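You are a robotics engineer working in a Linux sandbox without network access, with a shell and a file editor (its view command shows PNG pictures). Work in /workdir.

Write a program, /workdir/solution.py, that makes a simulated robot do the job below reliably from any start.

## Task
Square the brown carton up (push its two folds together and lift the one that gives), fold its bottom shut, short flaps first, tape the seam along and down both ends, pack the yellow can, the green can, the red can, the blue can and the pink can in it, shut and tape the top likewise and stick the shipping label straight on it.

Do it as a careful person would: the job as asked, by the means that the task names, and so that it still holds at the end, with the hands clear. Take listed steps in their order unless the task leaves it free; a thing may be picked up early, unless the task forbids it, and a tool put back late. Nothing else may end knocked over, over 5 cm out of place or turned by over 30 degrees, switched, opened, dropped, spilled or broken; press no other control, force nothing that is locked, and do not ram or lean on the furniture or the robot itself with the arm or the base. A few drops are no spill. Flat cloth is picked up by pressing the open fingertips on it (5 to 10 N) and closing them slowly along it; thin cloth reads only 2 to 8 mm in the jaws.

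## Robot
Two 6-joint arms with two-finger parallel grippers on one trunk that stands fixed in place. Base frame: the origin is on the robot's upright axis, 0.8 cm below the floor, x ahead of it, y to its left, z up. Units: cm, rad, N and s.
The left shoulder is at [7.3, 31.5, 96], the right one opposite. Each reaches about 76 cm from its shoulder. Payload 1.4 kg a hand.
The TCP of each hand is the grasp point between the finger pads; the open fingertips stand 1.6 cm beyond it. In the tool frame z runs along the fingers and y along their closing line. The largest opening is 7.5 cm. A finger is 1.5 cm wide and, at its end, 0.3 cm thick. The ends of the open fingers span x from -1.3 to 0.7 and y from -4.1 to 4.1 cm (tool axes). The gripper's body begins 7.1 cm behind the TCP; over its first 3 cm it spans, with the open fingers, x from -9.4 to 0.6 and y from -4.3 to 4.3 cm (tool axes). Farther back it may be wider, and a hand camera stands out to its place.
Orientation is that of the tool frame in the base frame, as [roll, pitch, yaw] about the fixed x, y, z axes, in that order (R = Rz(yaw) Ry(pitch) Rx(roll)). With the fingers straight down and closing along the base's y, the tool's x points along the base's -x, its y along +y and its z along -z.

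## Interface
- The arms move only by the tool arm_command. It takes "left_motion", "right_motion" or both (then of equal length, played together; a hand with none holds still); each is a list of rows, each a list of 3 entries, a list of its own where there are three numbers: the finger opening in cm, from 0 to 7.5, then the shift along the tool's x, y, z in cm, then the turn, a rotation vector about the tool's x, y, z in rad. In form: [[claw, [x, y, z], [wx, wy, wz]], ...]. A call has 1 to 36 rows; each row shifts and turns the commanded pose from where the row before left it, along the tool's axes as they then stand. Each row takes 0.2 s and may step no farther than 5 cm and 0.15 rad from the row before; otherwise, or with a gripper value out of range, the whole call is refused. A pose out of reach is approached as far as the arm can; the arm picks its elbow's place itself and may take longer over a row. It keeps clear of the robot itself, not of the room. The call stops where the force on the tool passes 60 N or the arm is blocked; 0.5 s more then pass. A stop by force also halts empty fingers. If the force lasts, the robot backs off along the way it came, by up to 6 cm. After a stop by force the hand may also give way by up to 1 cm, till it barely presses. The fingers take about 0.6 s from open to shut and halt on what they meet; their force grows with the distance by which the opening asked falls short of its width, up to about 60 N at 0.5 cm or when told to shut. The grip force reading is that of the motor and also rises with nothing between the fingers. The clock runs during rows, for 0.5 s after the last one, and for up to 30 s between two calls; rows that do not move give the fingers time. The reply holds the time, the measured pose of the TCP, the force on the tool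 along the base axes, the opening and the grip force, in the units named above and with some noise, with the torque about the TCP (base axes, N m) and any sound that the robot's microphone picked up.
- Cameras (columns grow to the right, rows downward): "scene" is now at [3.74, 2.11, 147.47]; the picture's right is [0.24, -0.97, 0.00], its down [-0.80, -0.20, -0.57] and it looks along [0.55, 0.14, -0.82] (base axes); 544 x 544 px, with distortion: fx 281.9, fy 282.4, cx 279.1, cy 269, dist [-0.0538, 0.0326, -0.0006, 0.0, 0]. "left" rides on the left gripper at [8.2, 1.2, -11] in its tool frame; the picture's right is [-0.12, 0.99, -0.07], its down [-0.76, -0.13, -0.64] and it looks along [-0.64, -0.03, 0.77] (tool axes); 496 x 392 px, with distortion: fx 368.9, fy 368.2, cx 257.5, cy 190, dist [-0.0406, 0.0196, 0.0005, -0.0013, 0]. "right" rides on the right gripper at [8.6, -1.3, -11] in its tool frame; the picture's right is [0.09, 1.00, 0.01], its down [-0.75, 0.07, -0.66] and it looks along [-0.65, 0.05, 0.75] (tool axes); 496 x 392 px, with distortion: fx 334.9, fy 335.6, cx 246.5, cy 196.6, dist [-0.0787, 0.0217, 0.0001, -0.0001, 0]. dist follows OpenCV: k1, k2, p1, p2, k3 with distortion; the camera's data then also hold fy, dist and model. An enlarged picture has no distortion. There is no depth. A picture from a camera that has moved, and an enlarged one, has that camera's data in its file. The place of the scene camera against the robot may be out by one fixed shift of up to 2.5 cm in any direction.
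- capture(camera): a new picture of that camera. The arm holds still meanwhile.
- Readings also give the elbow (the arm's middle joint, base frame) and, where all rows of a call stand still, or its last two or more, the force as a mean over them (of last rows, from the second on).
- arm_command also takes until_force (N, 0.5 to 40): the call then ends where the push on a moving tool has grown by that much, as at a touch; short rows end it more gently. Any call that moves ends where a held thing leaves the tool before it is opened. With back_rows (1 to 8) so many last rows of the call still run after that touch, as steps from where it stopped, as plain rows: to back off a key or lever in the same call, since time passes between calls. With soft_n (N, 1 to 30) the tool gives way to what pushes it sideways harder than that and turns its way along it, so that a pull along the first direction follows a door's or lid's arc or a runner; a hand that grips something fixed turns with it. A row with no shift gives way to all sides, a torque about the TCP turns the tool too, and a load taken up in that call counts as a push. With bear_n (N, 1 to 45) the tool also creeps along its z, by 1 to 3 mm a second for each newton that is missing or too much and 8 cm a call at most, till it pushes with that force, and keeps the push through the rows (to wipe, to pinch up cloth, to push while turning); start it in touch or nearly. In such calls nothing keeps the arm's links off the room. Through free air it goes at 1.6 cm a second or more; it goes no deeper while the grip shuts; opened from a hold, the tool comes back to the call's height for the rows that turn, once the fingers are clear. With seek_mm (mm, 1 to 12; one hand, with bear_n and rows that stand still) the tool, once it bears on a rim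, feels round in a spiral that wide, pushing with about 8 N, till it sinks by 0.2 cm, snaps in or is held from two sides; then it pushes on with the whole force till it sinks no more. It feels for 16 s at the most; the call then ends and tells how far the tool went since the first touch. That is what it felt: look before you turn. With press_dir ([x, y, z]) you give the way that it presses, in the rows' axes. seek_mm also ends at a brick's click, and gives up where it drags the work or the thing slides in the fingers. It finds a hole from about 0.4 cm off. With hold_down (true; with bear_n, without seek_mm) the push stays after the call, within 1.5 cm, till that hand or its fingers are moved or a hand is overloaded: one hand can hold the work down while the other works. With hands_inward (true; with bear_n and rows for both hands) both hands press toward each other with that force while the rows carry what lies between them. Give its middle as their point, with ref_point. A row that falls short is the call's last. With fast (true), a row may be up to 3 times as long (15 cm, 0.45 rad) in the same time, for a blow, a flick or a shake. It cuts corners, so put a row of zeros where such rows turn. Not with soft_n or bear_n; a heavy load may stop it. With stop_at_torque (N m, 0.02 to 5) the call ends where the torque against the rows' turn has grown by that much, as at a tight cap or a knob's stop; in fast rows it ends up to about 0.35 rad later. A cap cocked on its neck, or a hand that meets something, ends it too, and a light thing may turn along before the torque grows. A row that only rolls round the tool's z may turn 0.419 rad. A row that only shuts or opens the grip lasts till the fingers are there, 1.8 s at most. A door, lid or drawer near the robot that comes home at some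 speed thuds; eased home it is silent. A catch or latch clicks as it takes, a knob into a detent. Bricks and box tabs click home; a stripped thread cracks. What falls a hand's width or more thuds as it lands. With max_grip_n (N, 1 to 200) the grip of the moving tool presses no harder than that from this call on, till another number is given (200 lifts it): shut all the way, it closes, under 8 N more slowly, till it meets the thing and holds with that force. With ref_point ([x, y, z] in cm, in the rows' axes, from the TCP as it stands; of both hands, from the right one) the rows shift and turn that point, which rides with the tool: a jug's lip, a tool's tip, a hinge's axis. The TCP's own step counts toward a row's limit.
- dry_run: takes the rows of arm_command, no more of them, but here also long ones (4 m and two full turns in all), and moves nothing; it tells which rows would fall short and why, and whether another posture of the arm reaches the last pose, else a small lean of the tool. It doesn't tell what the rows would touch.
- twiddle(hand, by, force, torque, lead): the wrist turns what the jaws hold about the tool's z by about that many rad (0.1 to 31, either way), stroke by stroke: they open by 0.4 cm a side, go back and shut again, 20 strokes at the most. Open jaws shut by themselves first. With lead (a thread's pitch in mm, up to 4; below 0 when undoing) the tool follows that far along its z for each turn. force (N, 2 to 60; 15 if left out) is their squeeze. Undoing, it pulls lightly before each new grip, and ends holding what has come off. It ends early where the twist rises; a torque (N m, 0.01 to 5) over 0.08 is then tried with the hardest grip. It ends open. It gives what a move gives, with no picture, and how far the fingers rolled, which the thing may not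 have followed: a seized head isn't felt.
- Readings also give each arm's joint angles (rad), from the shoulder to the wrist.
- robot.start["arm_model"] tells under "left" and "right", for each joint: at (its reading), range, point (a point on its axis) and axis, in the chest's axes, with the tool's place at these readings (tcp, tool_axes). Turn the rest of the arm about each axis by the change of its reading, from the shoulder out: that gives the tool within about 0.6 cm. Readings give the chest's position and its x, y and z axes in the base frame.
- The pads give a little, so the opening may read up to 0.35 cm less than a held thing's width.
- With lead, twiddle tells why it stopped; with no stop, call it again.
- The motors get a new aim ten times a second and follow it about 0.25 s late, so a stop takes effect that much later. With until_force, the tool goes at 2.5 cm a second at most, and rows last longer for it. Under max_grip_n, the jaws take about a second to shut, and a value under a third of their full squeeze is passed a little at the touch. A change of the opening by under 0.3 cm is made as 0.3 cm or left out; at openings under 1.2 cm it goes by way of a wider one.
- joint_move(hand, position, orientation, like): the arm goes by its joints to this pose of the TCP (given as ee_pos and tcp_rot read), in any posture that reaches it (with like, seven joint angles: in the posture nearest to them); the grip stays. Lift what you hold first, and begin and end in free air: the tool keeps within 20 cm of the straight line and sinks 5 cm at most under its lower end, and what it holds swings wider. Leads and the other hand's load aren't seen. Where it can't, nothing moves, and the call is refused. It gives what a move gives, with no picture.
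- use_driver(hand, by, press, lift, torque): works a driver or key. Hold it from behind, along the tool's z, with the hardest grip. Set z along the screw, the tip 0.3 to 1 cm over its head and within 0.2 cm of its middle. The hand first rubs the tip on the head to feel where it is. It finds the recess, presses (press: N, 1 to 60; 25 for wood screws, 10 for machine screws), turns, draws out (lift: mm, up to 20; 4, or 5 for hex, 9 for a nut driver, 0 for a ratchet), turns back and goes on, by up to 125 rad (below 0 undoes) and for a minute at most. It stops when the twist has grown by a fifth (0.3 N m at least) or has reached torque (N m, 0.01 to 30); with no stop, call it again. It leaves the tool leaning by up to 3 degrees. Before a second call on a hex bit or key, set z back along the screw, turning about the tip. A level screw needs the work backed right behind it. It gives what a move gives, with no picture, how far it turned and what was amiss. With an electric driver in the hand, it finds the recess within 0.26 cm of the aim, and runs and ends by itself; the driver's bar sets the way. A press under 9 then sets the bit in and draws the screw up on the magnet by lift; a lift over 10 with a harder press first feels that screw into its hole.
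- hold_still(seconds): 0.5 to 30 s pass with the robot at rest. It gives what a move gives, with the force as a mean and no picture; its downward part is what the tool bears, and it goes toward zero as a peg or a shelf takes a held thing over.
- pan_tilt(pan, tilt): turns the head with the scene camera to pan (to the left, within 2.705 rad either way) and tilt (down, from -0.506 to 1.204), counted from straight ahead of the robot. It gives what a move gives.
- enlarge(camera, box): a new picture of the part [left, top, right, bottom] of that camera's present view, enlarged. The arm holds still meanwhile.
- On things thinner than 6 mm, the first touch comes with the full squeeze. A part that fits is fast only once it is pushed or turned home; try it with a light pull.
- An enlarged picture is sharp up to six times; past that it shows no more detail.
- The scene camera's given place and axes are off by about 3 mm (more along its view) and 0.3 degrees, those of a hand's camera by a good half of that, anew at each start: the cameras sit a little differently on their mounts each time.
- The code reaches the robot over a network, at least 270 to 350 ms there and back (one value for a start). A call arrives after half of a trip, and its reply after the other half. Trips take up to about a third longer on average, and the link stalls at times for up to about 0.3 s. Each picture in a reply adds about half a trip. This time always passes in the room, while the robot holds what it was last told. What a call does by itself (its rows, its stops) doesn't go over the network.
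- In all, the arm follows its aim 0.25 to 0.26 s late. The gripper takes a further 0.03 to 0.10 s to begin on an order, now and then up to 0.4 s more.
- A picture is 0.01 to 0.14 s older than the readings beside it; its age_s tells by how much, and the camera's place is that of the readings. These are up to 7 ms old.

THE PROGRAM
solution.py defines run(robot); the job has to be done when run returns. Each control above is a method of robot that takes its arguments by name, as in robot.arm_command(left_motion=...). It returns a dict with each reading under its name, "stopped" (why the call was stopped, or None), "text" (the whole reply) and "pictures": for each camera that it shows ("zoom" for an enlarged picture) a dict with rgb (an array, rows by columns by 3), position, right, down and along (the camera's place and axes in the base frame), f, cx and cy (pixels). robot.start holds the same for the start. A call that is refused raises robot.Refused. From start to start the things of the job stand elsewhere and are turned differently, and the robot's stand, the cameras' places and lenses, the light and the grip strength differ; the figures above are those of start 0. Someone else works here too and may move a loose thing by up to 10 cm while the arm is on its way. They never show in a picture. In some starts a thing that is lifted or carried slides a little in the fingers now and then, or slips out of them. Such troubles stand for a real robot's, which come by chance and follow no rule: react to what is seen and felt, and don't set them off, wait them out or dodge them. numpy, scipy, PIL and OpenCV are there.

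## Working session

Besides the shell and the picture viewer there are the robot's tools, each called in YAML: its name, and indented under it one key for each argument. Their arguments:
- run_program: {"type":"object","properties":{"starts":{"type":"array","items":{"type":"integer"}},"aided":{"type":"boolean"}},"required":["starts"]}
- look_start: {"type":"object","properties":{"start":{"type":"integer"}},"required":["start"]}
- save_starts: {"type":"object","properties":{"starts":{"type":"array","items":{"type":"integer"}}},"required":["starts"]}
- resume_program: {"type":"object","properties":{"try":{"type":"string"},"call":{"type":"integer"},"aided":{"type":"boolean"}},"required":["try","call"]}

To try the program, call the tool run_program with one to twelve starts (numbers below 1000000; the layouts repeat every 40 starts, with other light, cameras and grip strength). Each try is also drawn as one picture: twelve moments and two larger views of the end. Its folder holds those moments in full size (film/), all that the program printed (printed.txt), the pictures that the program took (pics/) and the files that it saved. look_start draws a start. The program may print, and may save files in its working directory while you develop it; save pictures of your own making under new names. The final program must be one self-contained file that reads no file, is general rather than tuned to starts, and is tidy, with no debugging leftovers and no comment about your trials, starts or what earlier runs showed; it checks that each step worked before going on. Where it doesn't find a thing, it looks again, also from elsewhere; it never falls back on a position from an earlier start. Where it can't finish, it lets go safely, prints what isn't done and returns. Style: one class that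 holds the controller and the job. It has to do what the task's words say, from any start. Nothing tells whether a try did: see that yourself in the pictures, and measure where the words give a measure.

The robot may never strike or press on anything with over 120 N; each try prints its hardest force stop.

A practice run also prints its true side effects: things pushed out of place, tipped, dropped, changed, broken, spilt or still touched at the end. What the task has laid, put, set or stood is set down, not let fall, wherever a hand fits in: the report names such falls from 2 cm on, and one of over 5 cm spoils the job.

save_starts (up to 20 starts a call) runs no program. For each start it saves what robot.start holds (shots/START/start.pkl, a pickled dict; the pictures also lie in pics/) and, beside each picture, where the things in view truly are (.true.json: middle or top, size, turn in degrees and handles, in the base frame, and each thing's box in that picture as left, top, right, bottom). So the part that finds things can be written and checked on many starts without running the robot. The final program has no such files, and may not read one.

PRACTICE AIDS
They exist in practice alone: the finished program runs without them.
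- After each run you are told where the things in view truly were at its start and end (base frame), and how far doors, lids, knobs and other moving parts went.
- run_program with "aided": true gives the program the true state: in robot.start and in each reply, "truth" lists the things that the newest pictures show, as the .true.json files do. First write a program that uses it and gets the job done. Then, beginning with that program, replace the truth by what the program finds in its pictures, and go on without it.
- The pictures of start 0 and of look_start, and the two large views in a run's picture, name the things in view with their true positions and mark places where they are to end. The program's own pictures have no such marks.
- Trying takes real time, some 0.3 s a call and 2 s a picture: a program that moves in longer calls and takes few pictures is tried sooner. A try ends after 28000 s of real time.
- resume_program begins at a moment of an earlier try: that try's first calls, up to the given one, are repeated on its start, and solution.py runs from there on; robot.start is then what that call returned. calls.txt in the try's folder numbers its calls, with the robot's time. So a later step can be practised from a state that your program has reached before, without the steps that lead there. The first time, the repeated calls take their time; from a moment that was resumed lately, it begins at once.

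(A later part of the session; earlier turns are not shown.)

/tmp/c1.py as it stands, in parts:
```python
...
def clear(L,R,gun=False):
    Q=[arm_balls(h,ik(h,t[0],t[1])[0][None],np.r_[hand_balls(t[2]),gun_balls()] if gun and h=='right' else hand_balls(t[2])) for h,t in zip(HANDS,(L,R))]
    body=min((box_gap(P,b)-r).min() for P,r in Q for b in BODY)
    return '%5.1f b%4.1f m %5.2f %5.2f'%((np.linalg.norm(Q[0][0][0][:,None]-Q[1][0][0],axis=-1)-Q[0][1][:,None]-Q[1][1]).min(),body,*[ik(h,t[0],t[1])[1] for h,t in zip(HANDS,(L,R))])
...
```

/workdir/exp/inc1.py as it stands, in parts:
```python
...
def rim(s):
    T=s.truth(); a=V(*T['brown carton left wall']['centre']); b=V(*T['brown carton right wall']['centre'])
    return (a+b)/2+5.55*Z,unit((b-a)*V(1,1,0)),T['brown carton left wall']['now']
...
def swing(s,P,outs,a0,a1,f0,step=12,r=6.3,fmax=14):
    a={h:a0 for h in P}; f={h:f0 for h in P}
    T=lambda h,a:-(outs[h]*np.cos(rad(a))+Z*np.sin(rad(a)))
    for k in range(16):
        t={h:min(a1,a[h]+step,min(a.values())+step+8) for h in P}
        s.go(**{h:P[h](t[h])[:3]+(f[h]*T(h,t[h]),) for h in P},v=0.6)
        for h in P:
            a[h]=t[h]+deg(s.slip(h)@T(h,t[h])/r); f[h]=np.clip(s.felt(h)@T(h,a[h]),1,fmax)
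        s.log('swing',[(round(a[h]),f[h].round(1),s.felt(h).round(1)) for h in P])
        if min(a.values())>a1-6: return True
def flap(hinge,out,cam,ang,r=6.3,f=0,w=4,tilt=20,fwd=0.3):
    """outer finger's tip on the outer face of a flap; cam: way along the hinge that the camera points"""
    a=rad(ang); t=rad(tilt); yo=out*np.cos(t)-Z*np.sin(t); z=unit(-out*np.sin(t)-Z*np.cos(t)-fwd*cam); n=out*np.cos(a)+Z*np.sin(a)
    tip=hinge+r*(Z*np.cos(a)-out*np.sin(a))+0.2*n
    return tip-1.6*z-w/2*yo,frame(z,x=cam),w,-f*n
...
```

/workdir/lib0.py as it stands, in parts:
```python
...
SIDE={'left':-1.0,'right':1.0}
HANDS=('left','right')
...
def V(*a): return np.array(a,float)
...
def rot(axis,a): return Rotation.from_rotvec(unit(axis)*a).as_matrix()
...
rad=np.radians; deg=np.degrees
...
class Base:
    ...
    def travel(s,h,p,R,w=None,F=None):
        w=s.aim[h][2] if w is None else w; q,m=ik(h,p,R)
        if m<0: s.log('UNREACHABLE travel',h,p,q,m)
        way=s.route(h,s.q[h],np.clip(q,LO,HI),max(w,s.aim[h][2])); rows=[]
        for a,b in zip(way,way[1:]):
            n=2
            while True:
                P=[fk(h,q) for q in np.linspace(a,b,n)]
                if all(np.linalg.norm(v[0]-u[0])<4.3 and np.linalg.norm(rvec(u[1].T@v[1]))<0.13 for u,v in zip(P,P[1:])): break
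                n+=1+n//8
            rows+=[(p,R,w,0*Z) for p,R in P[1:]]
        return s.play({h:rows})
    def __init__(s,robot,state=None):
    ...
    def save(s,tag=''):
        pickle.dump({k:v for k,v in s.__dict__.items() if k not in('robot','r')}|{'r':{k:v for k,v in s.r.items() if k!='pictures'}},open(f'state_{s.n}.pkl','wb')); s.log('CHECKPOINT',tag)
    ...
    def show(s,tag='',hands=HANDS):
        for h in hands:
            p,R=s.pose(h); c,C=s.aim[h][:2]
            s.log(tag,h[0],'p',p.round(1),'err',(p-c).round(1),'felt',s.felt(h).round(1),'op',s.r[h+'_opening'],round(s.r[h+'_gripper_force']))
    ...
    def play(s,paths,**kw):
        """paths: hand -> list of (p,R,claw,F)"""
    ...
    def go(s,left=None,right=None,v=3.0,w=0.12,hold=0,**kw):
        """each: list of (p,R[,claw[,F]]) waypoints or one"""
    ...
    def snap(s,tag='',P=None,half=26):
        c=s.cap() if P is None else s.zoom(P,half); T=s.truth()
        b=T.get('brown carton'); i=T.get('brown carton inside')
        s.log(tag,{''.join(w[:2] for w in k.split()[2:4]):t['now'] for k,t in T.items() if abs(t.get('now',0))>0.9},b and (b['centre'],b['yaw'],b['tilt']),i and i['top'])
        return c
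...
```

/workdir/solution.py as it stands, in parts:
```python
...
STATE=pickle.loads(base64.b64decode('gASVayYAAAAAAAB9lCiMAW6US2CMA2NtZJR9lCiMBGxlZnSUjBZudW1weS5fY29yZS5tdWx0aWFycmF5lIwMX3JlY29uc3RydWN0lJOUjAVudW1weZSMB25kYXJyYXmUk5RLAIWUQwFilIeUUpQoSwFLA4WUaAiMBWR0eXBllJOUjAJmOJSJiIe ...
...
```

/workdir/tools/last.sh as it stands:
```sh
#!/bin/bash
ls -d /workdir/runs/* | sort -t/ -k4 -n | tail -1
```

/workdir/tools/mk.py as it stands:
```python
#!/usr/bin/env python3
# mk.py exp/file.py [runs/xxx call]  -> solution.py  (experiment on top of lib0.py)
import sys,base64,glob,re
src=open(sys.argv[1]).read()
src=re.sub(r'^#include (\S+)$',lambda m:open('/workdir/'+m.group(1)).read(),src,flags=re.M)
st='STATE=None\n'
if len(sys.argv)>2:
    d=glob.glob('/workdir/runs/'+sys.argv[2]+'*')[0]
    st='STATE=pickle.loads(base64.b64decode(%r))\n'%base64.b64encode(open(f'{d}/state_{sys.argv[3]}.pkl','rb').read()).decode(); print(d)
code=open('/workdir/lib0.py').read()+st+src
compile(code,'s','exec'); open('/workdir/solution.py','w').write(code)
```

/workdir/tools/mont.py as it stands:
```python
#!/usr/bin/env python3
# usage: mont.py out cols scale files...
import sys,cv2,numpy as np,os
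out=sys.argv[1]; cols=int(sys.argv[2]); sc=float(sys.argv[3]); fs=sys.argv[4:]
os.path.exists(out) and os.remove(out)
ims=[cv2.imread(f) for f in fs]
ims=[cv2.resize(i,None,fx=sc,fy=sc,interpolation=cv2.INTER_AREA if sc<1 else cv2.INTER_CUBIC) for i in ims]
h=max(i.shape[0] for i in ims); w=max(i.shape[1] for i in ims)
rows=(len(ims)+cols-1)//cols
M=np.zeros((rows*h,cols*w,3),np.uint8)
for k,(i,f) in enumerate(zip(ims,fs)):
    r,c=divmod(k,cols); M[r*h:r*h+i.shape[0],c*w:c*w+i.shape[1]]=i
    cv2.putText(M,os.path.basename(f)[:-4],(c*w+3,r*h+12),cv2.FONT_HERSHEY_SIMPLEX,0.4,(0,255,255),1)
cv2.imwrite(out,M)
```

```bash
cd /workdir && d=$(tools/last.sh) && cut -c1-230 $d/log.txt && tools/mont.py /tmp/m.jpg 4 0.6 $d/p*z.jpg
```

```text
[99] UNREACHABLE left [ 34.3   -8.3  102.65] [0.96 0.93 0.24 1.64 1.77 0.54] -0.10821103005870492
[101] turned {'lebo': 94.9, 'ribo': 95.2, 'babo': 1.6, 'riwa': 87.4, 'lewa': 87.4, 'bawa': 92.6} ([36.7, -8.2, 86.6], -26.0, 90) [40.0, -1.3, 91.5]
[101] CHECKPOINT 
[105] swing [(12, np.float64(4.3), array([-1.5, -3.8, -1.5])), (12, np.float64(2.4), array([1.1, 2.2, 0.2]))]
[106] swing [(17, np.float64(5.8), array([-2.3, -4.9, -2.2])), (20, np.float64(5.5), array([ 2.1,  4.6, -2.1]))]
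[107] swing [(22, np.float64(7.0), array([-2.9, -5.8, -2.6])), (30, np.float64(5.9), array([ 2.4,  5.4, -1.6]))]
[108] swing [(28, np.float64(7.7), array([-3. , -6.7, -2.7])), (39, np.float64(7.6), array([ 3. ,  6.6, -3.1]))]
[109] swing [(36, np.float64(7.1), array([-3.1, -6.6, -2. ])), (40, np.float64(7.8), array([ 3. ,  6.8, -3.3]))]
[109]  l p [41.   1.8 98.9] err [ 0.1  0.8 -0.4] felt [-3.1 -6.6 -2. ] op 4.04 3
[109]  r p [37.3 -6.6 96.8] err [-0.6 -0.9 -1.4] felt [ 3.   6.8 -3.3] op 0.0 41
[110] 40 {'frbo': 13.5, 'babo': 48.7, 'lebo': 94.9, 'ribo': 94.8, 'bawa': 92.6, 'lewa': 87.4, 'riwa': 87.4} ([37.6, -6.4, 86.6], -23.0, 90) [40.7, 0.7, 91.5]
[111] swing [(48, np.float64(5.2), array([-1.8, -6.1, -1.4])), (56, np.float64(6.2), array([ 2.8,  6.3, -2.8]))]
[112] swing [(62, np.float64(4.1), array([-1.7, -4.5, -2.1])), (79, np.float64(3.9), array([ 1.7,  4.2, -3.1]))]
[113] swing [(83, np.float64(1.4), array([ 0. , -0.9, -1.4])), (86, np.float64(1.2), array([-0.7, -0.8, -1.2]))]
[114] swing [(94, np.float64(1.0), array([ 0.5, -0.5, -0.8])), (102, np.float64(1.0), array([-0.4, -0.9,  1. ]))]
[114]  l p [40.7  0.7 93.2] err [-0.1  0.1 -0.2] felt [ 0.5 -0.5 -0.8] op 0.0 41
[114]  r p [38.5 -3.9 92.2] err [-0.5 -0.3 -1.1] felt [-0.4 -0.9  1. ] op 0.0 41
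[115] 90 {'frbo': 4.2, 'lebo': 93.6, 'ribo': 93.7, 'babo': 39.5, 'lewa': 87.4, 'riwa': 87.4, 'bawa': 92.6, 'frto': -1.5} ([39.9, -2.1, 86.6], -21.0, 90) [42.6, 5.0, 91.5]
[115] CHECKPOINT 
[117] free {'frbo': 3.6, 'babo': 39.4, 'lebo': 93.6, 'ribo': 93.7, 'lewa': 87.4, 'bawa': 92.6, 'riwa': 87.4, 'frto': -1.1} ([39.7, -2.6, 86.6], -21.0, 90) [42.5, 4.6, 91.5]
[117] CHECKPOINT 
```

View /tmp/m.jpg

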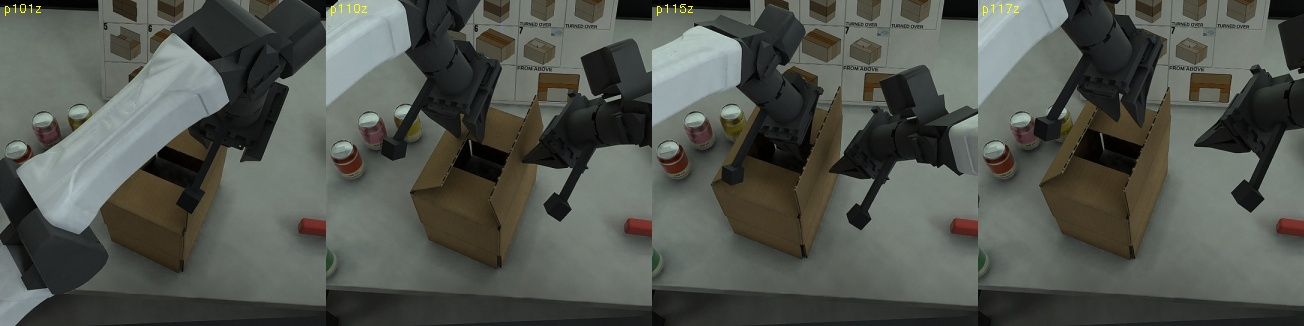

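```bash
cd /workdir && cat > /tmp/c2.py <<'E'
exec(open('/tmp/c1.py').read().split('for cx,cy')[0])
for cx,cy in ((39,-2),(43,-2)):
  for yaw in (-26,-15,0):
    c=V(cx,cy,92.6); ex=rot(Z,rad(yaw))@X; ey=np.cross(Z,ex)
    for fw in (0,0.2):
        Lg=lambda a,r:(flap(c+7.6*ey,ey,-ex,a,r,0,0,45,fw),flap(c-7.6*ey,-ey,-ex,a,r,0,0,45,fw))
        print(cx,yaw,fw,clear(*Lg(-20,6.3)),'|',clear(*Lg(0,-1.5)),'|',clear(*Lg(90,6.3)))
E
python3 /tmp/c2.py
```

```text
39 -26 0  18.9 b16.1 m -0.41  0.94 |  14.8 b14.6 m  0.03  0.77 |   1.8 b17.4 m  0.17  0.97
39 -26 0.2  19.1 b15.7 m  0.15  0.80 |  14.9 b12.8 m  0.51  0.61 |   1.9 b15.6 m  0.64  0.83
39 -15 0  19.1 b17.0 m  0.07  0.75 |  14.8 b15.9 m  0.42  0.86 |   1.8 b17.7 m  0.51  0.93
39 -15 0.2  19.1 b15.7 m  0.49  0.96 |  14.9 b13.7 m  0.78  0.77 |   1.9 b16.0 m  0.84  0.93
39 0 0  19.1 b18.7 m  0.52  0.42 |  14.8 b18.4 m  0.79  0.75 |   1.8 b18.2 m  0.84  0.81
39 0 0.2  19.1 b17.9 m  0.84  0.74 |  14.9 b15.8 m  0.89  0.84 |   1.9 b17.2 m  0.98  0.93
43 -26 0  18.8 b18.0 m -0.52  0.92 |  14.6 b16.8 m -0.24  0.93 |   1.9 b17.5 m -0.16  1.03
43 -26 0.2  19.0 b18.1 m -0.19  0.93 |  14.9 b14.8 m  0.30  0.76 |   1.9 b17.6 m  0.41  0.97
43 -15 0  19.1 b18.1 m -0.28  0.71 |  14.8 b17.9 m  0.24  0.85 |   1.8 b17.5 m  0.27  0.91
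43 -15 0.2  19.1 b18.3 m  0.37  0.96 |  14.9 b16.1 m  0.71  0.93 |   1.9 b17.9 m  0.79  1.09
43 0 0  19.1 b18.5 m  0.42  0.33 |  14.8 b18.3 m  0.73  0.65 |   1.8 b17.9 m  0.77  0.72
43 0 0.2  19.1 b18.8 m  0.78  0.69 |  14.9 b18.6 m  0.88  0.83 |   1.9 b18.3 m  0.96  0.91
```

```bash
cd /workdir && sed -i "s/s.log('swing',\[(round(a\[h\]),f\[h\].round(1),s.felt(h).round(1)) for h in P\])/s.log('swing',*[v for h in P for v in (round(a[h]),s.felt(h).round(1))])/" exp/inc1.py && cat > exp/e28.py <<'E'
#include exp/inc1.py
def run(robot):
    s=Base(robot,STATE); z0=s.z0; c,ex,a=rim(s); M=c; ey=np.cross(Z,ex)
    P=lambda h,a,r=6.3,f=0:flap(c-7.6*ey*SIDE[h],-ey*SIDE[h],-ex,a,r,f,0,45,0.2 if h=='left' else 0.05)
    away=lambda h,t,d:(t[0]-ey*SIDE[h]*d,)+t[1:3]
    s.travel('right',*away('right',P('right',0),2)); s.travel('left',*away('left',P('left',0,-1.5),2))
    for h,o in (('right','left'),('left','right')):
        s.go(**{h:[away(h,P(h,0),1.5),P(h,0)],o:[away(o,P(o,0,-1.5),1.5),P(o,0,-1.5)]},v=1.5)
        for A in ((0,10,20,30),(45,60),(75,90,95)):
            F=lambda a:np.interp(a,[0,15,35,60,95],[3,7,7,5,7])
            s.go(**{h:[P(h,a,6.3,F(a)) for a in A],o:[P(o,0,-1.5,F(a)*max(0,np.cos(rad(a)))) for a in A]},v=0.7); s.show(); s.snap(h+str(A[-1]),M)
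        s.go(**{h:[P(h,a) for a in (75,60,45,30,0,-15)]},v=2)
    s.snap('free',M); s.save()
E
tools/mk.py exp/e28.py 048 101
```

```text
/workdir/runs/048_start18
```

resume_program:
  try: "048_start18"
  call: 101
  aided: true

```text
start 18: the program ran to its end; ended at 197 s after 19 calls; force stops 0; side effects: order box front bottom is still touched; picture: runs/049_start18/film.png
truly, at the start (base frame, cm): brown carton middle [42.5, 0.7, 73.6], turned -96.0 degrees; yellow can middle [58.5, 15.8, 77.7], turned 12.0 degrees; brown carton inside top [37.6, 1.2, 81.3], turned -96.0 degrees; green can middle [29.7, 30.5, 77.7], turned 168.0 degrees; red can middle [50.8, 28.5, 77.7], turned -164.0 degrees; blue can middle [43.2, 36.8, 77.7], turned 90.0 degrees; pink can middle [58.2, 24.2, 77.7], turned -165.0 degrees; shipping label middle [49.8, -45.8, 80.9], turned -96.0 degrees; red tape gun middle [33.6, -42.0, 76.3], turned -100.0 degrees; label feeder middle [52.3, -46.0, 77.2], turned -96.0 degrees; brown carton right bottom flap middle [31.7, -16.3, 73.9], turned to -0.0 degrees (shut 90.0, open 0.0); brown carton right wall middle [40.7, -17.2, 73.9], turned to 2.0 degrees (shut 90.0, open 0.0); brown carton back bottom flap middle [31.6, -13.2, 74.5], turned to 0.0 degrees (shut 90.0, open 0.0); brown carton back wall middle [41.0, -14.2, 74.5], turned to 178.0 degrees (shut 90.0, open 0.0); brown carton right top flap middle [49.6, -18.1, 73.9], turned to -0.0 degrees (shut 90.0, open 0.0); brown carton back top flap middle [50.3, -15.2, 74.5], turned to 0.0 degrees (shut 90.0, open 0.0)
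truly, at the end (base frame, cm): brown carton middle [39.6, 4.0, 87.3], turned -38.0 degrees; yellow can middle [64.1, 23.6, 77.7], turned 5.0 degrees; brown carton inside top [44.6, 9.7, 92.3], turned -38.0 degrees; green can middle [29.7, 30.5, 77.7], turned 168.0 degrees; red can middle [52.6, 31.5, 77.7], turned -166.0 degrees; blue can middle [43.2, 36.8, 77.7], turned 90.0 degrees; pink can middle [59.7, 26.6, 77.7], turned -166.0 degrees; shipping label middle [49.8, -45.8, 80.9], turned -96.0 degrees; brown carton front bottom flap middle [41.7, 5.6, 95.6], turned to 43.3 degrees (shut 90.0, open 0.0); brown carton right bottom flap middle [50.3, 5.4, 91.8], turned to 92.6 degrees (shut 90.0, open 0.0); brown carton back bottom flap middle [50.1, 15.1, 96.7], turned to 0.2 degrees (shut 90.0, open 0.0); brown carton left bottom flap middle [39.4, 13.7, 92.8], turned to 92.6 degrees (shut 90.0, open 0.0); brown carton back wall middle [49.6, 15.6, 87.3], turned to 92.6 degrees (shut 90.0, open 0.0); brown carton right wall middle [52.9, 3.2, 86.5], turned to 87.4 degrees (shut 90.0, open 0.0); brown carton left wall middle [36.2, 16.4, 88.1], turned to 87.4 degrees (shut 90.0, open 0.0); brown carton front top flap middle [39.3, 4.8, 77.9], turned to 6.6 degrees (shut 90.0, open 0.0)
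truly, parts that move: brown carton right bottom flap turns from 90 (shut) to 0 (open) degrees: -0 at the start, -0 to 98.7 on the way, 92.6 at the end; brown carton right wall turns from 90 (shut) to 0 (open) degrees: 2 at the start, 2 to 87.6 on the way, 87.4 at the end; brown carton back bottom flap turns from 90 (shut) to 0 (open) degrees: 0 at the start, -4.6 to 1.6 on the way, 0.2 at the end; brown carton back wall turns from 90 (shut) to 0 (open) degrees: 178 at the start, 92.4 to 178 on the way, 92.6 at the end; brown carton right top flap turns from 90 (shut) to 0 (open) degrees: -0 at the start, -0 to -0 on the way, -0 at the end; brown carton back top flap turns from 90 (shut) to 0 (open) degrees: 0 at the start, 0 to 0 on the way, 0 at the end; brown carton left bottom flap turns from 90 (shut) to 0 (open) degrees: 98.1 at the start, 92.6 to 98.1 on the way, 92.6 at the end; brown carton front bottom flap turns from 90 (shut) to 0 (open) degrees: 0.2 at the start, -1.5 to 55.3 on the way, 43.3 at the end
```

```bash
cd /workdir && d=$(tools/last.sh) && cut -c1-230 $d/log.txt && tools/mont.py /tmp/m.jpg 4 0.5 $d/p*z.jpg
```

```text
[105]  l p [43.5  3.8 98.3] err [-0.4 -2.9  6.5] felt [-2.  -1.1 -8.3] op 0.24 53
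[105]  r p [38.  -5.9 98.4] err [ 0.2  0.7 -0.5] felt [-0.2 -0.4  0.1] op 0.0 41
[106] right30 {'frbo': 50.1, 'ribo': 92.6, 'babo': -3.0, 'lebo': 92.7, 'bawa': 92.5, 'riwa': 87.5, 'lewa': 87.5, 'frto': 17.4} ([38.6, -0.4, 86.2], -42.0, 89) [43.6, 5.2, 91.4]
[107]  l p [43.7  4.  98.2] err [-0.2 -2.7  6.5] felt [-0.7  1.2 -8.8] op 0.24 53
[107]  r p [38.2 -4.8 94.8] err [-0.6 -0.3 -1.8] felt [-0.3 -0.9  1.1] op 0.0 41
[108] right60 {'frbo': 50.0, 'ribo': 92.6, 'babo': -3.0, 'lebo': 92.7, 'bawa': 92.5, 'riwa': 87.5, 'lewa': 87.5, 'frto': 17.3} ([38.6, -0.4, 86.2], -42.0, 89) [43.6, 5.2, 91.4]
[109]  l p [43.9  4.2 98.2] err [ 0.  -2.5  6.5] felt [-0.1  2.3 -9.6] op 0.24 53
[109]  r p [36.9 -5.6 88.8] err [-2.3 -1.9 -4.1] felt [ 0.6 -0.5  1.1] op 0.0 41
[110] right95 {'frbo': 50.2, 'ribo': 92.6, 'babo': -3.0, 'lebo': 92.7, 'frto': 16.2, 'bawa': 92.4, 'riwa': 87.6, 'lewa': 87.6} ([38.7, -0.3, 86.3], -42.0, 89) [43.7, 5.4, 91.4]
[113]  l p [ 41.4   2.  100.2] err [-1.1 -1.8  1.4] felt [-0.9 -0.2 -3.7] op 0.24 53
[113]  r p [37.4 -8.1 93.3] err [1.1 1.3 1.5] felt [-1.2 -1.8  1.2] op 0.0 41
[114] left30 {'frbo': 45.6, 'ribo': 92.6, 'babo': 1.1, 'lebo': 92.6, 'riwa': 87.4, 'bawa': 92.6, 'lewa': 87.4, 'frto': 9.2} ([35.4, -0.7, 87.7], -42.0, 89) [41.0, 4.6, 92.7]
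[115]  l p [40.8  0.4 99.4] err [-0.7 -1.3  2.8] felt [-0.  -0.7 -8.8] op 0.24 53
[115]  r p [37.2 -8.5 92.8] err [0.8 1.  1. ] felt [-1.6 -3.1  1.5] op 0.0 41
[116] left60 {'frbo': 49.1, 'ribo': 92.6, 'babo': 1.1, 'lebo': 92.6, 'riwa': 87.4, 'bawa': 92.6, 'frto': 14.2, 'lewa': 87.4} ([35.0, -2.9, 87.3], -41.0, 89) [40.4, 2.5, 92.3]
[117]  l p [41.2 -0.4 97.7] err [ 0.2 -1.2  4.8] felt [  0.9  -0.8 -14.3] op 0.3 53
[117]  r p [36.8 -9.  92.3] err [0.4 0.5 0.5] felt [-1.4 -2.9  1.5] op 0.0 41
[118] left95 {'frbo': 55.3, 'ribo': 92.6, 'babo': -4.6, 'lebo': 92.6, 'bawa': 92.5, 'riwa': 87.5, 'frto': 15.3, 'lewa': 87.5} ([36.0, -4.9, 86.3], -40.0, 89) [40.9, 0.9, 91.4]
[120] free {'frbo': 43.3, 'ribo': 92.6, 'lebo': 92.6, 'bawa': 92.6, 'riwa': 87.4, 'lewa': 87.4, 'frto': 6.6} ([39.6, 4.0, 87.3], -38.0, 90) [44.6, 9.7, 92.3]
[120] CHECKPOINT 
```

View /tmp/m.jpg

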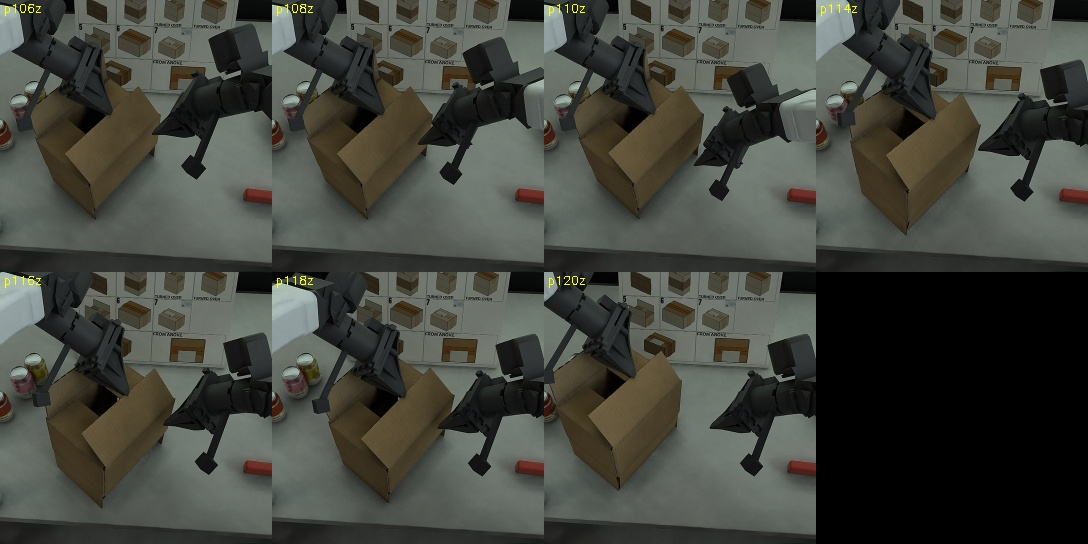

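```bash
cd /workdir && python3 - <<'E'
s=open('lib0.py').read()
s=s.replace("        return s.play({h:rows})","        rows[:len(rows)//2]=[(p,R,s.aim[h][2],F) for p,R,_,F in rows[:len(rows)//2]]\n        return s.play({h:rows})")
open('lib0.py','w').write(s)
s=open('exp/e28.py').read()
s=s.replace("    s.travel('right',*away","    s.go(left=(s.aim['left'][0]+3*Z-5*ex,None))\n    s.travel('right',*away")
open('exp/e28.py','w').write(s)
E
tools/mk.py exp/e28.py 048 101
```

```text
/workdir/runs/048_start18
```

resume_program:
  try: "048_start18"
  call: 101
  aided: true

```text
start 18: the program ran to its end; ended at 198 s after 20 calls; force stops 0; side effects: order box is still touched; picture: runs/050_start18/film.png
truly, at the start (base frame, cm): brown carton middle [42.5, 0.7, 73.6], turned -96.0 degrees; yellow can middle [58.5, 15.8, 77.7], turned 12.0 degrees; brown carton inside top [37.6, 1.2, 81.3], turned -96.0 degrees; green can middle [29.7, 30.5, 77.7], turned 168.0 degrees; red can middle [50.8, 28.5, 77.7], turned -164.0 degrees; blue can middle [43.2, 36.8, 77.7], turned 90.0 degrees; pink can middle [58.2, 24.2, 77.7], turned -165.0 degrees; shipping label middle [49.8, -45.8, 80.9], turned -96.0 degrees; red tape gun middle [33.6, -42.0, 76.3], turned -100.0 degrees; label feeder middle [52.3, -46.0, 77.2], turned -96.0 degrees; brown carton right bottom flap middle [31.7, -16.3, 73.9], turned to -0.0 degrees (shut 90.0, open 0.0); brown carton right wall middle [40.7, -17.2, 73.9], turned to 2.0 degrees (shut 90.0, open 0.0); brown carton back bottom flap middle [31.6, -13.2, 74.5], turned to 0.0 degrees (shut 90.0, open 0.0); brown carton back wall middle [41.0, -14.2, 74.5], turned to 178.0 degrees (shut 90.0, open 0.0);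 brown carton right top flap middle [49.6, -18.1, 73.9], turned to -0.0 degrees (shut 90.0, open 0.0); brown carton back top flap middle [50.3, -15.2, 74.5], turned to 0.0 degrees (shut 90.0, open 0.0)
truly, at the end (base frame, cm): brown carton middle [36.2, -8.7, 86.6], turned -24.0 degrees; yellow can middle [60.0, 16.8, 77.7], turned 11.0 degrees; brown carton inside top [39.3, -1.7, 91.5], turned -24.0 degrees; green can middle [29.7, 30.5, 77.7], turned 168.0 degrees; red can middle [50.8, 28.5, 77.7], turned -164.0 degrees; blue can middle [43.2, 36.8, 77.7], turned 90.0 degrees; pink can middle [58.2, 24.2, 77.7], turned -165.0 degrees; shipping label middle [49.8, -45.8, 80.9], turned -96.0 degrees; brown carton back bottom flap middle [42.9, 4.8, 96.0], turned to 3.4 degrees (shut 90.0, open 0.0); brown carton front bottom flap middle [36.2, -8.6, 96.0], turned to 1.3 degrees (shut 90.0, open 0.0); brown carton right bottom flap middle [45.9, -4.5, 91.6], turned to 92.8 degrees (shut 90.0, open 0.0); brown carton left bottom flap middle [33.3, 0.8, 91.5], turned to 93.3 degrees (shut 90.0, open 0.0); brown carton back wall middle [43.0, 5.0, 86.6], turned to 92.6 degrees (shut 90.0, open 0.0); brown carton front top flap middle [36.2, -8.6, 77.2], turned to 1.2 degrees (shut 90.0, open 0.0); brown carton right wall middle [49.4, -6.2, 86.6], turned to 87.4 degrees (shut 90.0, open 0.0); brown carton left wall middle [29.9, 2.5, 86.6], turned to 87.4 degrees (shut 90.0, open 0.0)
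truly, parts that move: brown carton right bottom flap turns from 90 (shut) to 0 (open) degrees: -0 at the start, -0 to 95.2 on the way, 92.8 at the end; brown carton right wall turns from 90 (shut) to 0 (open) degrees: 2 at the start, 2 to 87.4 on the way, 87.4 at the end; brown carton back bottom flap turns from 90 (shut) to 0 (open) degrees: 0 at the start, 0 to 11.1 on the way, 3.4 at the end; brown carton back wall turns from 90 (shut) to 0 (open) degrees: 178 at the start, 92.6 to 178 on the way, 92.6 at the end; brown carton right top flap turns from 90 (shut) to 0 (open) degrees: -0 at the start, -0 to -0 on the way, -0 at the end; brown carton back top flap turns from 90 (shut) to 0 (open) degrees: 0 at the start, 0 to 11.8 on the way, 2.1 at the end; brown carton front bottom flap turns from 90 (shut) to 0 (open) degrees: -0.7 at the start, -0.7 to 3.7 on the way, 1.3 at the end; brown carton left bottom flap turns from 90 (shut) to 0 (open) degrees: 94.9 at the start, 93.3 to 94.9 on the way, 93.3 at the end
```

```bash
cd /workdir && d=$(tools/last.sh) && cut -c1-230 $d/log.txt && tools/mont.py /tmp/m.jpg 4 0.5 $d/p*z.jpg
```

```text
[106]  l p [43.9  7.1 91. ] err [-0.   0.4 -0.7] felt [-2.7 -5.4  2.5] op 0.0 36
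[106]  r p [37.2 -7.  98. ] err [-0.5 -0.4 -0.9] felt [ 2.8  5.4 -2.1] op 0.0 40
[107] right30 {'frbo': 1.7, 'babo': 4.7, 'bawa': 92.6, 'lebo': 94.7, 'ribo': 94.6, 'bato': 1.0, 'lewa': 87.4, 'riwa': 87.4} ([36.8, -7.7, 90.9], -26.0, 109) [40.7, 0.3, 93.1]
[108]  l p [45.   8.7 90.7] err [ 1.   2.  -1.1] felt [-2.9 -7.   0.3] op 0.0 37
[108]  r p [38.1 -5.6 96.9] err [-0.7 -1.1  0.3] felt [ 4.3  9.1 -8.6] op 0.0 41
[109] right60 {'frbo': 1.7, 'babo': 4.8, 'bawa': 92.6, 'lebo': 94.7, 'ribo': 94.5, 'bato': 11.8, 'lewa': 87.4, 'riwa': 87.4} ([37.8, -6.1, 89.9], -26.0, 107) [41.7, 1.8, 92.5]
[110]  l p [46.4  9.7 91.2] err [ 2.5  3.  -0.6] felt [-3.4 -8.1 -1.8] op 0.0 36
[110]  r p [37.9 -5.1 93.5] err [-1.3 -1.5  0.6] felt [  5.7  10.9 -14.8] op 0.0 41
[111] right95 {'frbo': 1.5, 'bawa': 92.6, 'babo': 4.4, 'lebo': 94.7, 'ribo': 93.9, 'bato': 11.1, 'lewa': 87.4, 'riwa': 87.4} ([38.4, -4.2, 86.5], -31.0, 90) [42.3, 2.4, 91.5]
[114]  l p [42.6  4.4 99.5] err [0.1 0.6 0.7] felt [-2.4 -8.6 -5.9] op 0.0 36
[114]  r p [36.5 -9.5 91. ] err [ 0.2 -0.1 -0.8] felt [0.7 2.8 3.8] op 0.0 40
[115] left30 {'babo': 8.1, 'frbo': 1.5, 'bawa': 92.6, 'ribo': 93.6, 'lebo': 93.9, 'riwa': 87.4, 'frto': 3.1, 'lewa': 87.4} ([37.0, -7.3, 85.8], -23.0, 71) [39.2, -2.1, 93.0]
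[116]  l p [42.2  3.4 98.9] err [0.8 1.7 2.3] felt [ -1.6 -11.2 -11.4] op 0.0 36
[116]  r p [ 36.2 -10.4  90.5] err [-0.1 -0.9 -1.3] felt [1.3 4.6 1.1] op 0.0 41
[117] left60 {'babo': 11.1, 'frbo': 3.7, 'bawa': 92.6, 'ribo': 93.6, 'lebo': 93.9, 'riwa': 87.4, 'frto': 11.2, 'lewa': 87.4} ([36.7, -8.2, 85.4], -23.0, 71) [38.9, -3.0, 92.5]
[118]  l p [43.1  4.4 89.4] err [ 2.   3.6 -3.5] felt [-2.8 -6.1 -0.9] op 0.0 37
[118]  r p [ 35.4 -10.6  90.2] err [-1.  -1.1 -1.5] felt [2.2 4.2 0.4] op 0.0 40
[119] left95 {'bawa': 92.6, 'frbo': 1.1, 'babo': 3.4, 'ribo': 92.8, 'bato': 2.1, 'lebo': 93.9, 'frto': 2.9, 'riwa': 87.4} ([35.4, -9.5, 86.6], -26.0, 90) [38.7, -2.6, 91.5]
[121] free {'babo': 3.4, 'frbo': 1.3, 'ribo': 92.8, 'lebo': 93.3, 'bawa': 92.6, 'frto': 1.2, 'riwa': 87.4, 'lewa': 87.4} ([36.2, -8.7, 86.6], -24.0, 90) [39.3, -1.7, 91.5]
[121] CHECKPOINT 
```

View /tmp/m.jpg

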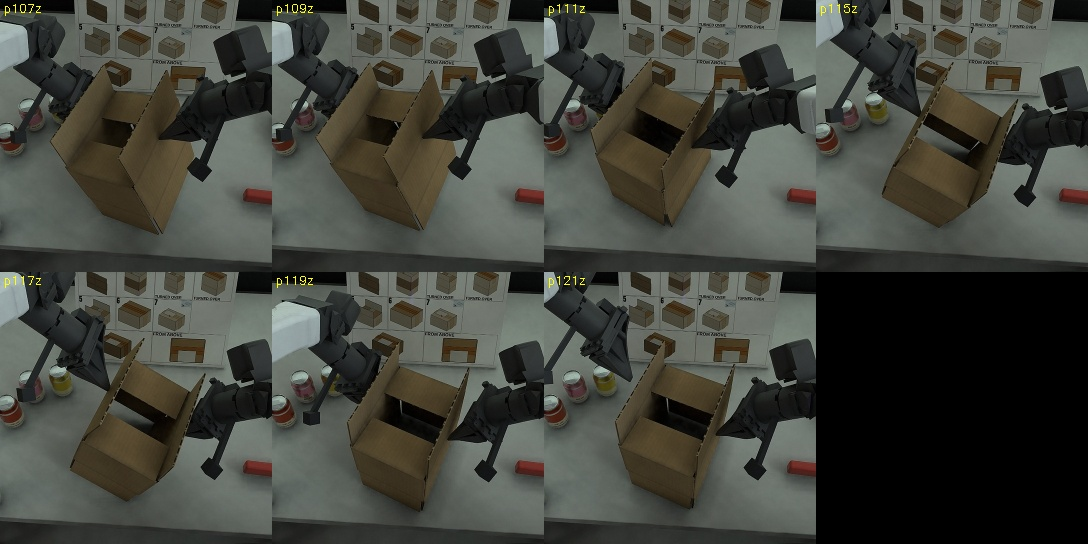

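```bash
cd /workdir && cat > exp/e29.py <<'E'
#include exp/inc1.py
def run(robot):
    s=Base(robot,STATE); z0=s.z0; c,ex,a=rim(s); M=c; ey=np.cross(Z,ex)
    P=lambda h,a,r=6.3,f=0:flap(c-7.6*ey*SIDE[h],-ey*SIDE[h],-ex,a,r,f,np.interp(a,[60,80],[3.5,0]),20,0.2 if h=='left' else 0.1)
    away=lambda h,t,d:(t[0]-ey*SIDE[h]*d,)+t[1:3]
    s.go(left=(s.aim['left'][0]+3*Z-5*ex,None))
    for h in HANDS: s.travel(h,*away(h,P(h,0,9.5),1.5))
    for h,o,rb in (('right','left',3.5),('left','right',2.5)):
        s.go(**{h:[away(h,P(h,0),1.2),P(h,0)],o:[away(o,P(o,0,rb),0.8),P(o,0,rb)]},v=1.5)
        for a,f in ((10,4),(20,6),(30,6),(45,5)):
            s.go(**{h:P(h,a,6.3,f),o:P(o,0,rb,f*np.cos(rad(a)))},v=0.7); s.show(); s.snap(h+str(a),M)
        s.go(**{h:[P(h,a) for a in (30,15,0)],o:P(o,0,rb)},v=2)
    s.go(**{h:[away(h,P(h,0),1.2),P(h,0)] for h in HANDS},v=1.5); s.snap('broken',M); s.save()
    for a,f in ((25,2),(45,4)):
        s.go(**{h:P(h,a,6.3,f) for h in HANDS},v=0.7); s.show(); s.snap('both'+str(a),M)
E
tools/mk.py exp/e29.py 048 101
```

```text
/workdir/runs/048_start18
```

resume_program:
  try: "048_start18"
  call: 101
  aided: true

```text
start 18: the program ran to its end; ended at 199 s after 29 calls; force stops 0; side effects: order box back bottom is still touched; order box front bottom is still touched; picture: runs/051_start18/film.png
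truly, at the start (base frame, cm): brown carton middle [42.5, 0.7, 73.6], turned -96.0 degrees; yellow can middle [58.5, 15.8, 77.7], turned 12.0 degrees; brown carton inside top [37.6, 1.2, 81.3], turned -96.0 degrees; green can middle [29.7, 30.5, 77.7], turned 168.0 degrees; red can middle [50.8, 28.5, 77.7], turned -164.0 degrees; blue can middle [43.2, 36.8, 77.7], turned 90.0 degrees; pink can middle [58.2, 24.2, 77.7], turned -165.0 degrees; shipping label middle [49.8, -45.8, 80.9], turned -96.0 degrees; red tape gun middle [33.6, -42.0, 76.3], turned -100.0 degrees; label feeder middle [52.3, -46.0, 77.2], turned -96.0 degrees; brown carton right bottom flap middle [31.7, -16.3, 73.9], turned to -0.0 degrees (shut 90.0, open 0.0); brown carton right wall middle [40.7, -17.2, 73.9], turned to 2.0 degrees (shut 90.0, open 0.0); brown carton back bottom flap middle [31.6, -13.2, 74.5], turned to 0.0 degrees (shut 90.0, open 0.0); brown carton back wall middle [41.0, -14.2, 74.5], turned to 178.0 degrees (shut 90.0, open 0.0); brown carton right top flap middle [49.6, -18.1, 73.9], turned to -0.0 degrees (shut 90.0, open 0.0); brown carton back top flap middle [50.3, -15.2, 74.5], turned to 0.0 degrees (shut 90.0, open 0.0)
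truly, at the end (base frame, cm): brown carton middle [36.1, -8.4, 86.6], turned -28.0 degrees; yellow can middle [60.0, 16.8, 77.7], turned 11.0 degrees; brown carton inside top [39.7, -1.7, 91.5], turned -28.0 degrees; green can middle [29.7, 30.5, 77.7], turned 168.0 degrees; red can middle [50.8, 28.5, 77.7], turned -164.0 degrees; pink can middle [58.2, 24.2, 77.7], turned -165.0 degrees; shipping label middle [49.8, -45.8, 80.9], turned -96.0 degrees; brown carton back bottom flap middle [43.2, 3.3, 95.6], turned to 25.4 degrees (shut 90.0, open 0.0); brown carton front bottom flap middle [37.3, -6.2, 95.0], turned to 41.7 degrees (shut 90.0, open 0.0); brown carton right bottom flap middle [46.2, -4.9, 91.5], turned to 93.5 degrees (shut 90.0, open 0.0); brown carton left bottom flap middle [33.9, 1.3, 91.5], turned to 93.6 degrees (shut 90.0, open 0.0); brown carton back wall middle [43.9, 4.8, 86.6], turned to 92.6 degrees (shut 90.0, open 0.0); brown carton right wall middle [49.4, -6.9, 86.6], turned to 87.4 degrees (shut 90.0, open 0.0); brown carton left wall middle [30.6, 3.2, 86.6], turned to 87.4 degrees (shut 90.0, open 0.0); brown carton front top flap middle [36.1, -8.4, 77.2], turned to 1.0 degrees (shut 90.0, open 0.0); brown carton back top flap middle [43.9, 4.8, 77.2], turned to 0.3 degrees (shut 90.0, open 0.0)
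truly, parts that move: brown carton right bottom flap turns from 90 (shut) to 0 (open) degrees: -0 at the start, -0 to 95.2 on the way, 93.5 at the end; brown carton right wall turns from 90 (shut) to 0 (open) degrees: 2 at the start, 2 to 87.4 on the way, 87.4 at the end; brown carton back bottom flap turns from 90 (shut) to 0 (open) degrees: 0 at the start, 0 to 26.4 on the way, 25.4 at the end; brown carton back wall turns from 90 (shut) to 0 (open) degrees: 178 at the start, 92.6 to 178 on the way, 92.6 at the end; brown carton right top flap turns from 90 (shut) to 0 (open) degrees: -0 at the start, -0 to -0 on the way, -0 at the end; brown carton back top flap turns from 90 (shut) to 0 (open) degrees: 0 at the start, 0 to 0.8 on the way, 0.3 at the end; brown carton front bottom flap turns from 90 (shut) to 0 (open) degrees: -0.7 at the start, -0.7 to 41.7 on the way, 41.7 at the end; brown carton left bottom flap turns from 90 (shut) to 0 (open) degrees: 94.9 at the start, 93.6 to 94.9 on the way, 93.6 at the end
```

```bash
cd /workdir && d=$(tools/last.sh) && cut -c1-230 $d/log.txt && tools/mont.py /tmp/m.jpg 4 0.5 $d/p*z.jpg
```

```text
[102] UNREACHABLE travel left [ 43.59   6.06 103.72] [0.44 0.93 0.24 1.77 1.23 0.05] -0.22984216543033864
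[106]  l p [42.5  4.2 97.9] err [-0.4 -0.6  0.2] felt [-1.1 -2.3  0.8] op 3.55 2
[106]  r p [ 37.8  -6.1 100.4] err [ 0.1  0.4 -0.1] felt [1.3 2.3 0.3] op 3.52 2
[107] right10 {'babo': 5.8, 'frbo': 7.1, 'bawa': 92.6, 'lebo': 94.9, 'ribo': 95.2, 'lewa': 87.4, 'riwa': 87.4} ([36.7, -7.9, 86.6], -26.0, 90) [40.1, -1.0, 91.5]
[108]  l p [42.4  4.1 97.8] err [-0.5 -0.6  0.1] felt [-1.9 -3.4  1.5] op 3.58 2
[108]  r p [ 38.2  -5.2 100.3] err [0.  0.3 0.1] felt [ 2.1  4.1 -1.5] op 3.54 2
[109] right20 {'babo': 8.2, 'frbo': 14.4, 'lebo': 94.9, 'bawa': 92.6, 'ribo': 94.8, 'lewa': 87.4, 'riwa': 87.4} ([36.8, -7.9, 86.6], -26.0, 90) [40.2, -0.9, 91.5]
[110]  l p [42.5  4.1 97.9] err [-0.5 -0.6  0.1] felt [-1.8 -3.   1.5] op 3.58 2
[110]  r p [ 38.6  -4.4 100. ] err [-0.   0.2  0.2] felt [ 2.   4.  -2.3] op 3.52 1
[111] right30 {'babo': 8.6, 'frbo': 23.7, 'lebo': 94.9, 'bawa': 92.6, 'ribo': 94.7, 'lewa': 87.4, 'riwa': 87.4} ([36.9, -7.8, 86.6], -26.0, 90) [40.2, -0.9, 91.5]
[112]  l p [42.6  4.3 97.9] err [-0.4 -0.4  0.1] felt [-1.2 -1.9  1.5] op 3.55 2
[112]  r p [39.1 -3.3 99.3] err [-0.1  0.1  0.4] felt [ 1.8  3.5 -4.7] op 3.51 0
[113] right45 {'babo': 8.5, 'frbo': 37.2, 'ribo': 94.7, 'lebo': 94.9, 'bawa': 92.6, 'lewa': 87.4, 'riwa': 87.4} ([36.9, -7.7, 86.6], -26.0, 90) [40.2, -0.8, 91.5]
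[116]  l p [ 42.2   3.2 100.4] err [-0.3 -0.6 -0.1] felt [-1.4 -2.   0.2] op 3.55 1
[116]  r p [37.7 -6.7 96.8] err [0.4 0.7 0.1] felt [0.8 1.6 1.7] op 3.52 2
[117] left10 {'frbo': 16.0, 'babo': 8.9, 'ribo': 93.7, 'lebo': 93.6, 'bawa': 92.6, 'riwa': 87.4, 'lewa': 87.4} ([36.4, -8.3, 86.6], -28.0, 90) [40.0, -1.5, 91.5]
[118]  l p [ 41.7   2.5 100.3] err [-0.3 -0.3  0.1] felt [-2.  -4.7 -3. ] op 3.57 2
[118]  r p [37.7 -6.7 96.8] err [0.4 0.7 0.1] felt [1.5 3.  1.8] op 3.55 2
[119] left20 {'frbo': 18.9, 'babo': 14.1, 'ribo': 93.7, 'lebo': 93.6, 'bawa': 92.6, 'riwa': 87.4, 'lewa': 87.4} ([36.3, -8.5, 86.6], -27.0, 90) [39.9, -1.7, 91.5]
[120]  l p [ 41.5   2.1 100.1] err [-0.1  0.2  0.4] felt [-2.  -5.8 -4.5] op 3.57 2
[120]  r p [37.7 -6.8 96.8] err [0.4 0.7 0. ] felt [1.4 2.9 1.5] op 3.54 3
[121] left30 {'frbo': 18.9, 'babo': 17.5, 'ribo': 93.5, 'lebo': 93.6, 'bawa': 92.6, 'riwa': 87.4, 'lewa': 87.4} ([36.3, -8.5, 86.6], -27.0, 90) [39.8, -1.7, 91.5]
[122]  l p [41.1  1.4 99.8] err [0.1 0.7 1. ] felt [-1.9 -5.  -5.4] op 3.55 1
[122]  r p [37.6 -6.8 96.8] err [0.4 0.6 0. ] felt [0.8 1.6 1.4] op 3.54 2
[123] left45 {'frbo': 18.9, 'babo': 26.4, 'ribo': 93.5, 'lebo': 93.6, 'bawa': 92.6, 'riwa': 87.4, 'lewa': 87.4} ([36.3, -8.5, 86.6], -27.0, 90) [39.8, -1.7, 91.5]
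[126] broken {'babo': 8.8, 'frbo': 14.4, 'bawa': 92.6, 'ribo': 93.5, 'lebo': 93.6, 'lewa': 87.4, 'riwa': 87.4} ([36.0, -8.5, 86.6], -29.0, 90) [39.7, -1.8, 91.5]
[126] CHECKPOINT 
[127]  l p [41.9  2.6 99.7] err [ 0.1  0.4 -0.3] felt [-1.1 -2.   0.1] op 3.55 1
[127]  r p [38.2 -5.2 99.7] err [-0.2 -0.2 -0.4] felt [0.3 1.  1.6] op 3.51 1
[128] both25 {'babo': 14.2, 'frbo': 23.9, 'ribo': 93.5, 'lebo': 93.6, 'bawa': 92.6, 'lewa': 87.4, 'riwa': 87.4} ([36.2, -8.4, 86.6], -28.0, 90) [39.8, -1.6, 91.5]
[129]  l p [41.3  1.6 99.3] err [0.4 1.  0.4] felt [-2.  -4.6 -3.9] op 3.57 2
[129]  r p [38.8 -3.9 98.8] err [-0.4 -0.6 -0.1] felt [ 1.2  2.9 -1.9] op 3.52 2
[130] both45 {'babo': 25.4, 'frbo': 41.7, 'ribo': 93.5, 'lebo': 93.6, 'bawa': 92.6, 'riwa': 87.4, 'lewa': 87.4, 'frto': 1.0} ([36.1, -8.4, 86.6], -28.0, 90) [39.7, -1.7, 91.5]
```

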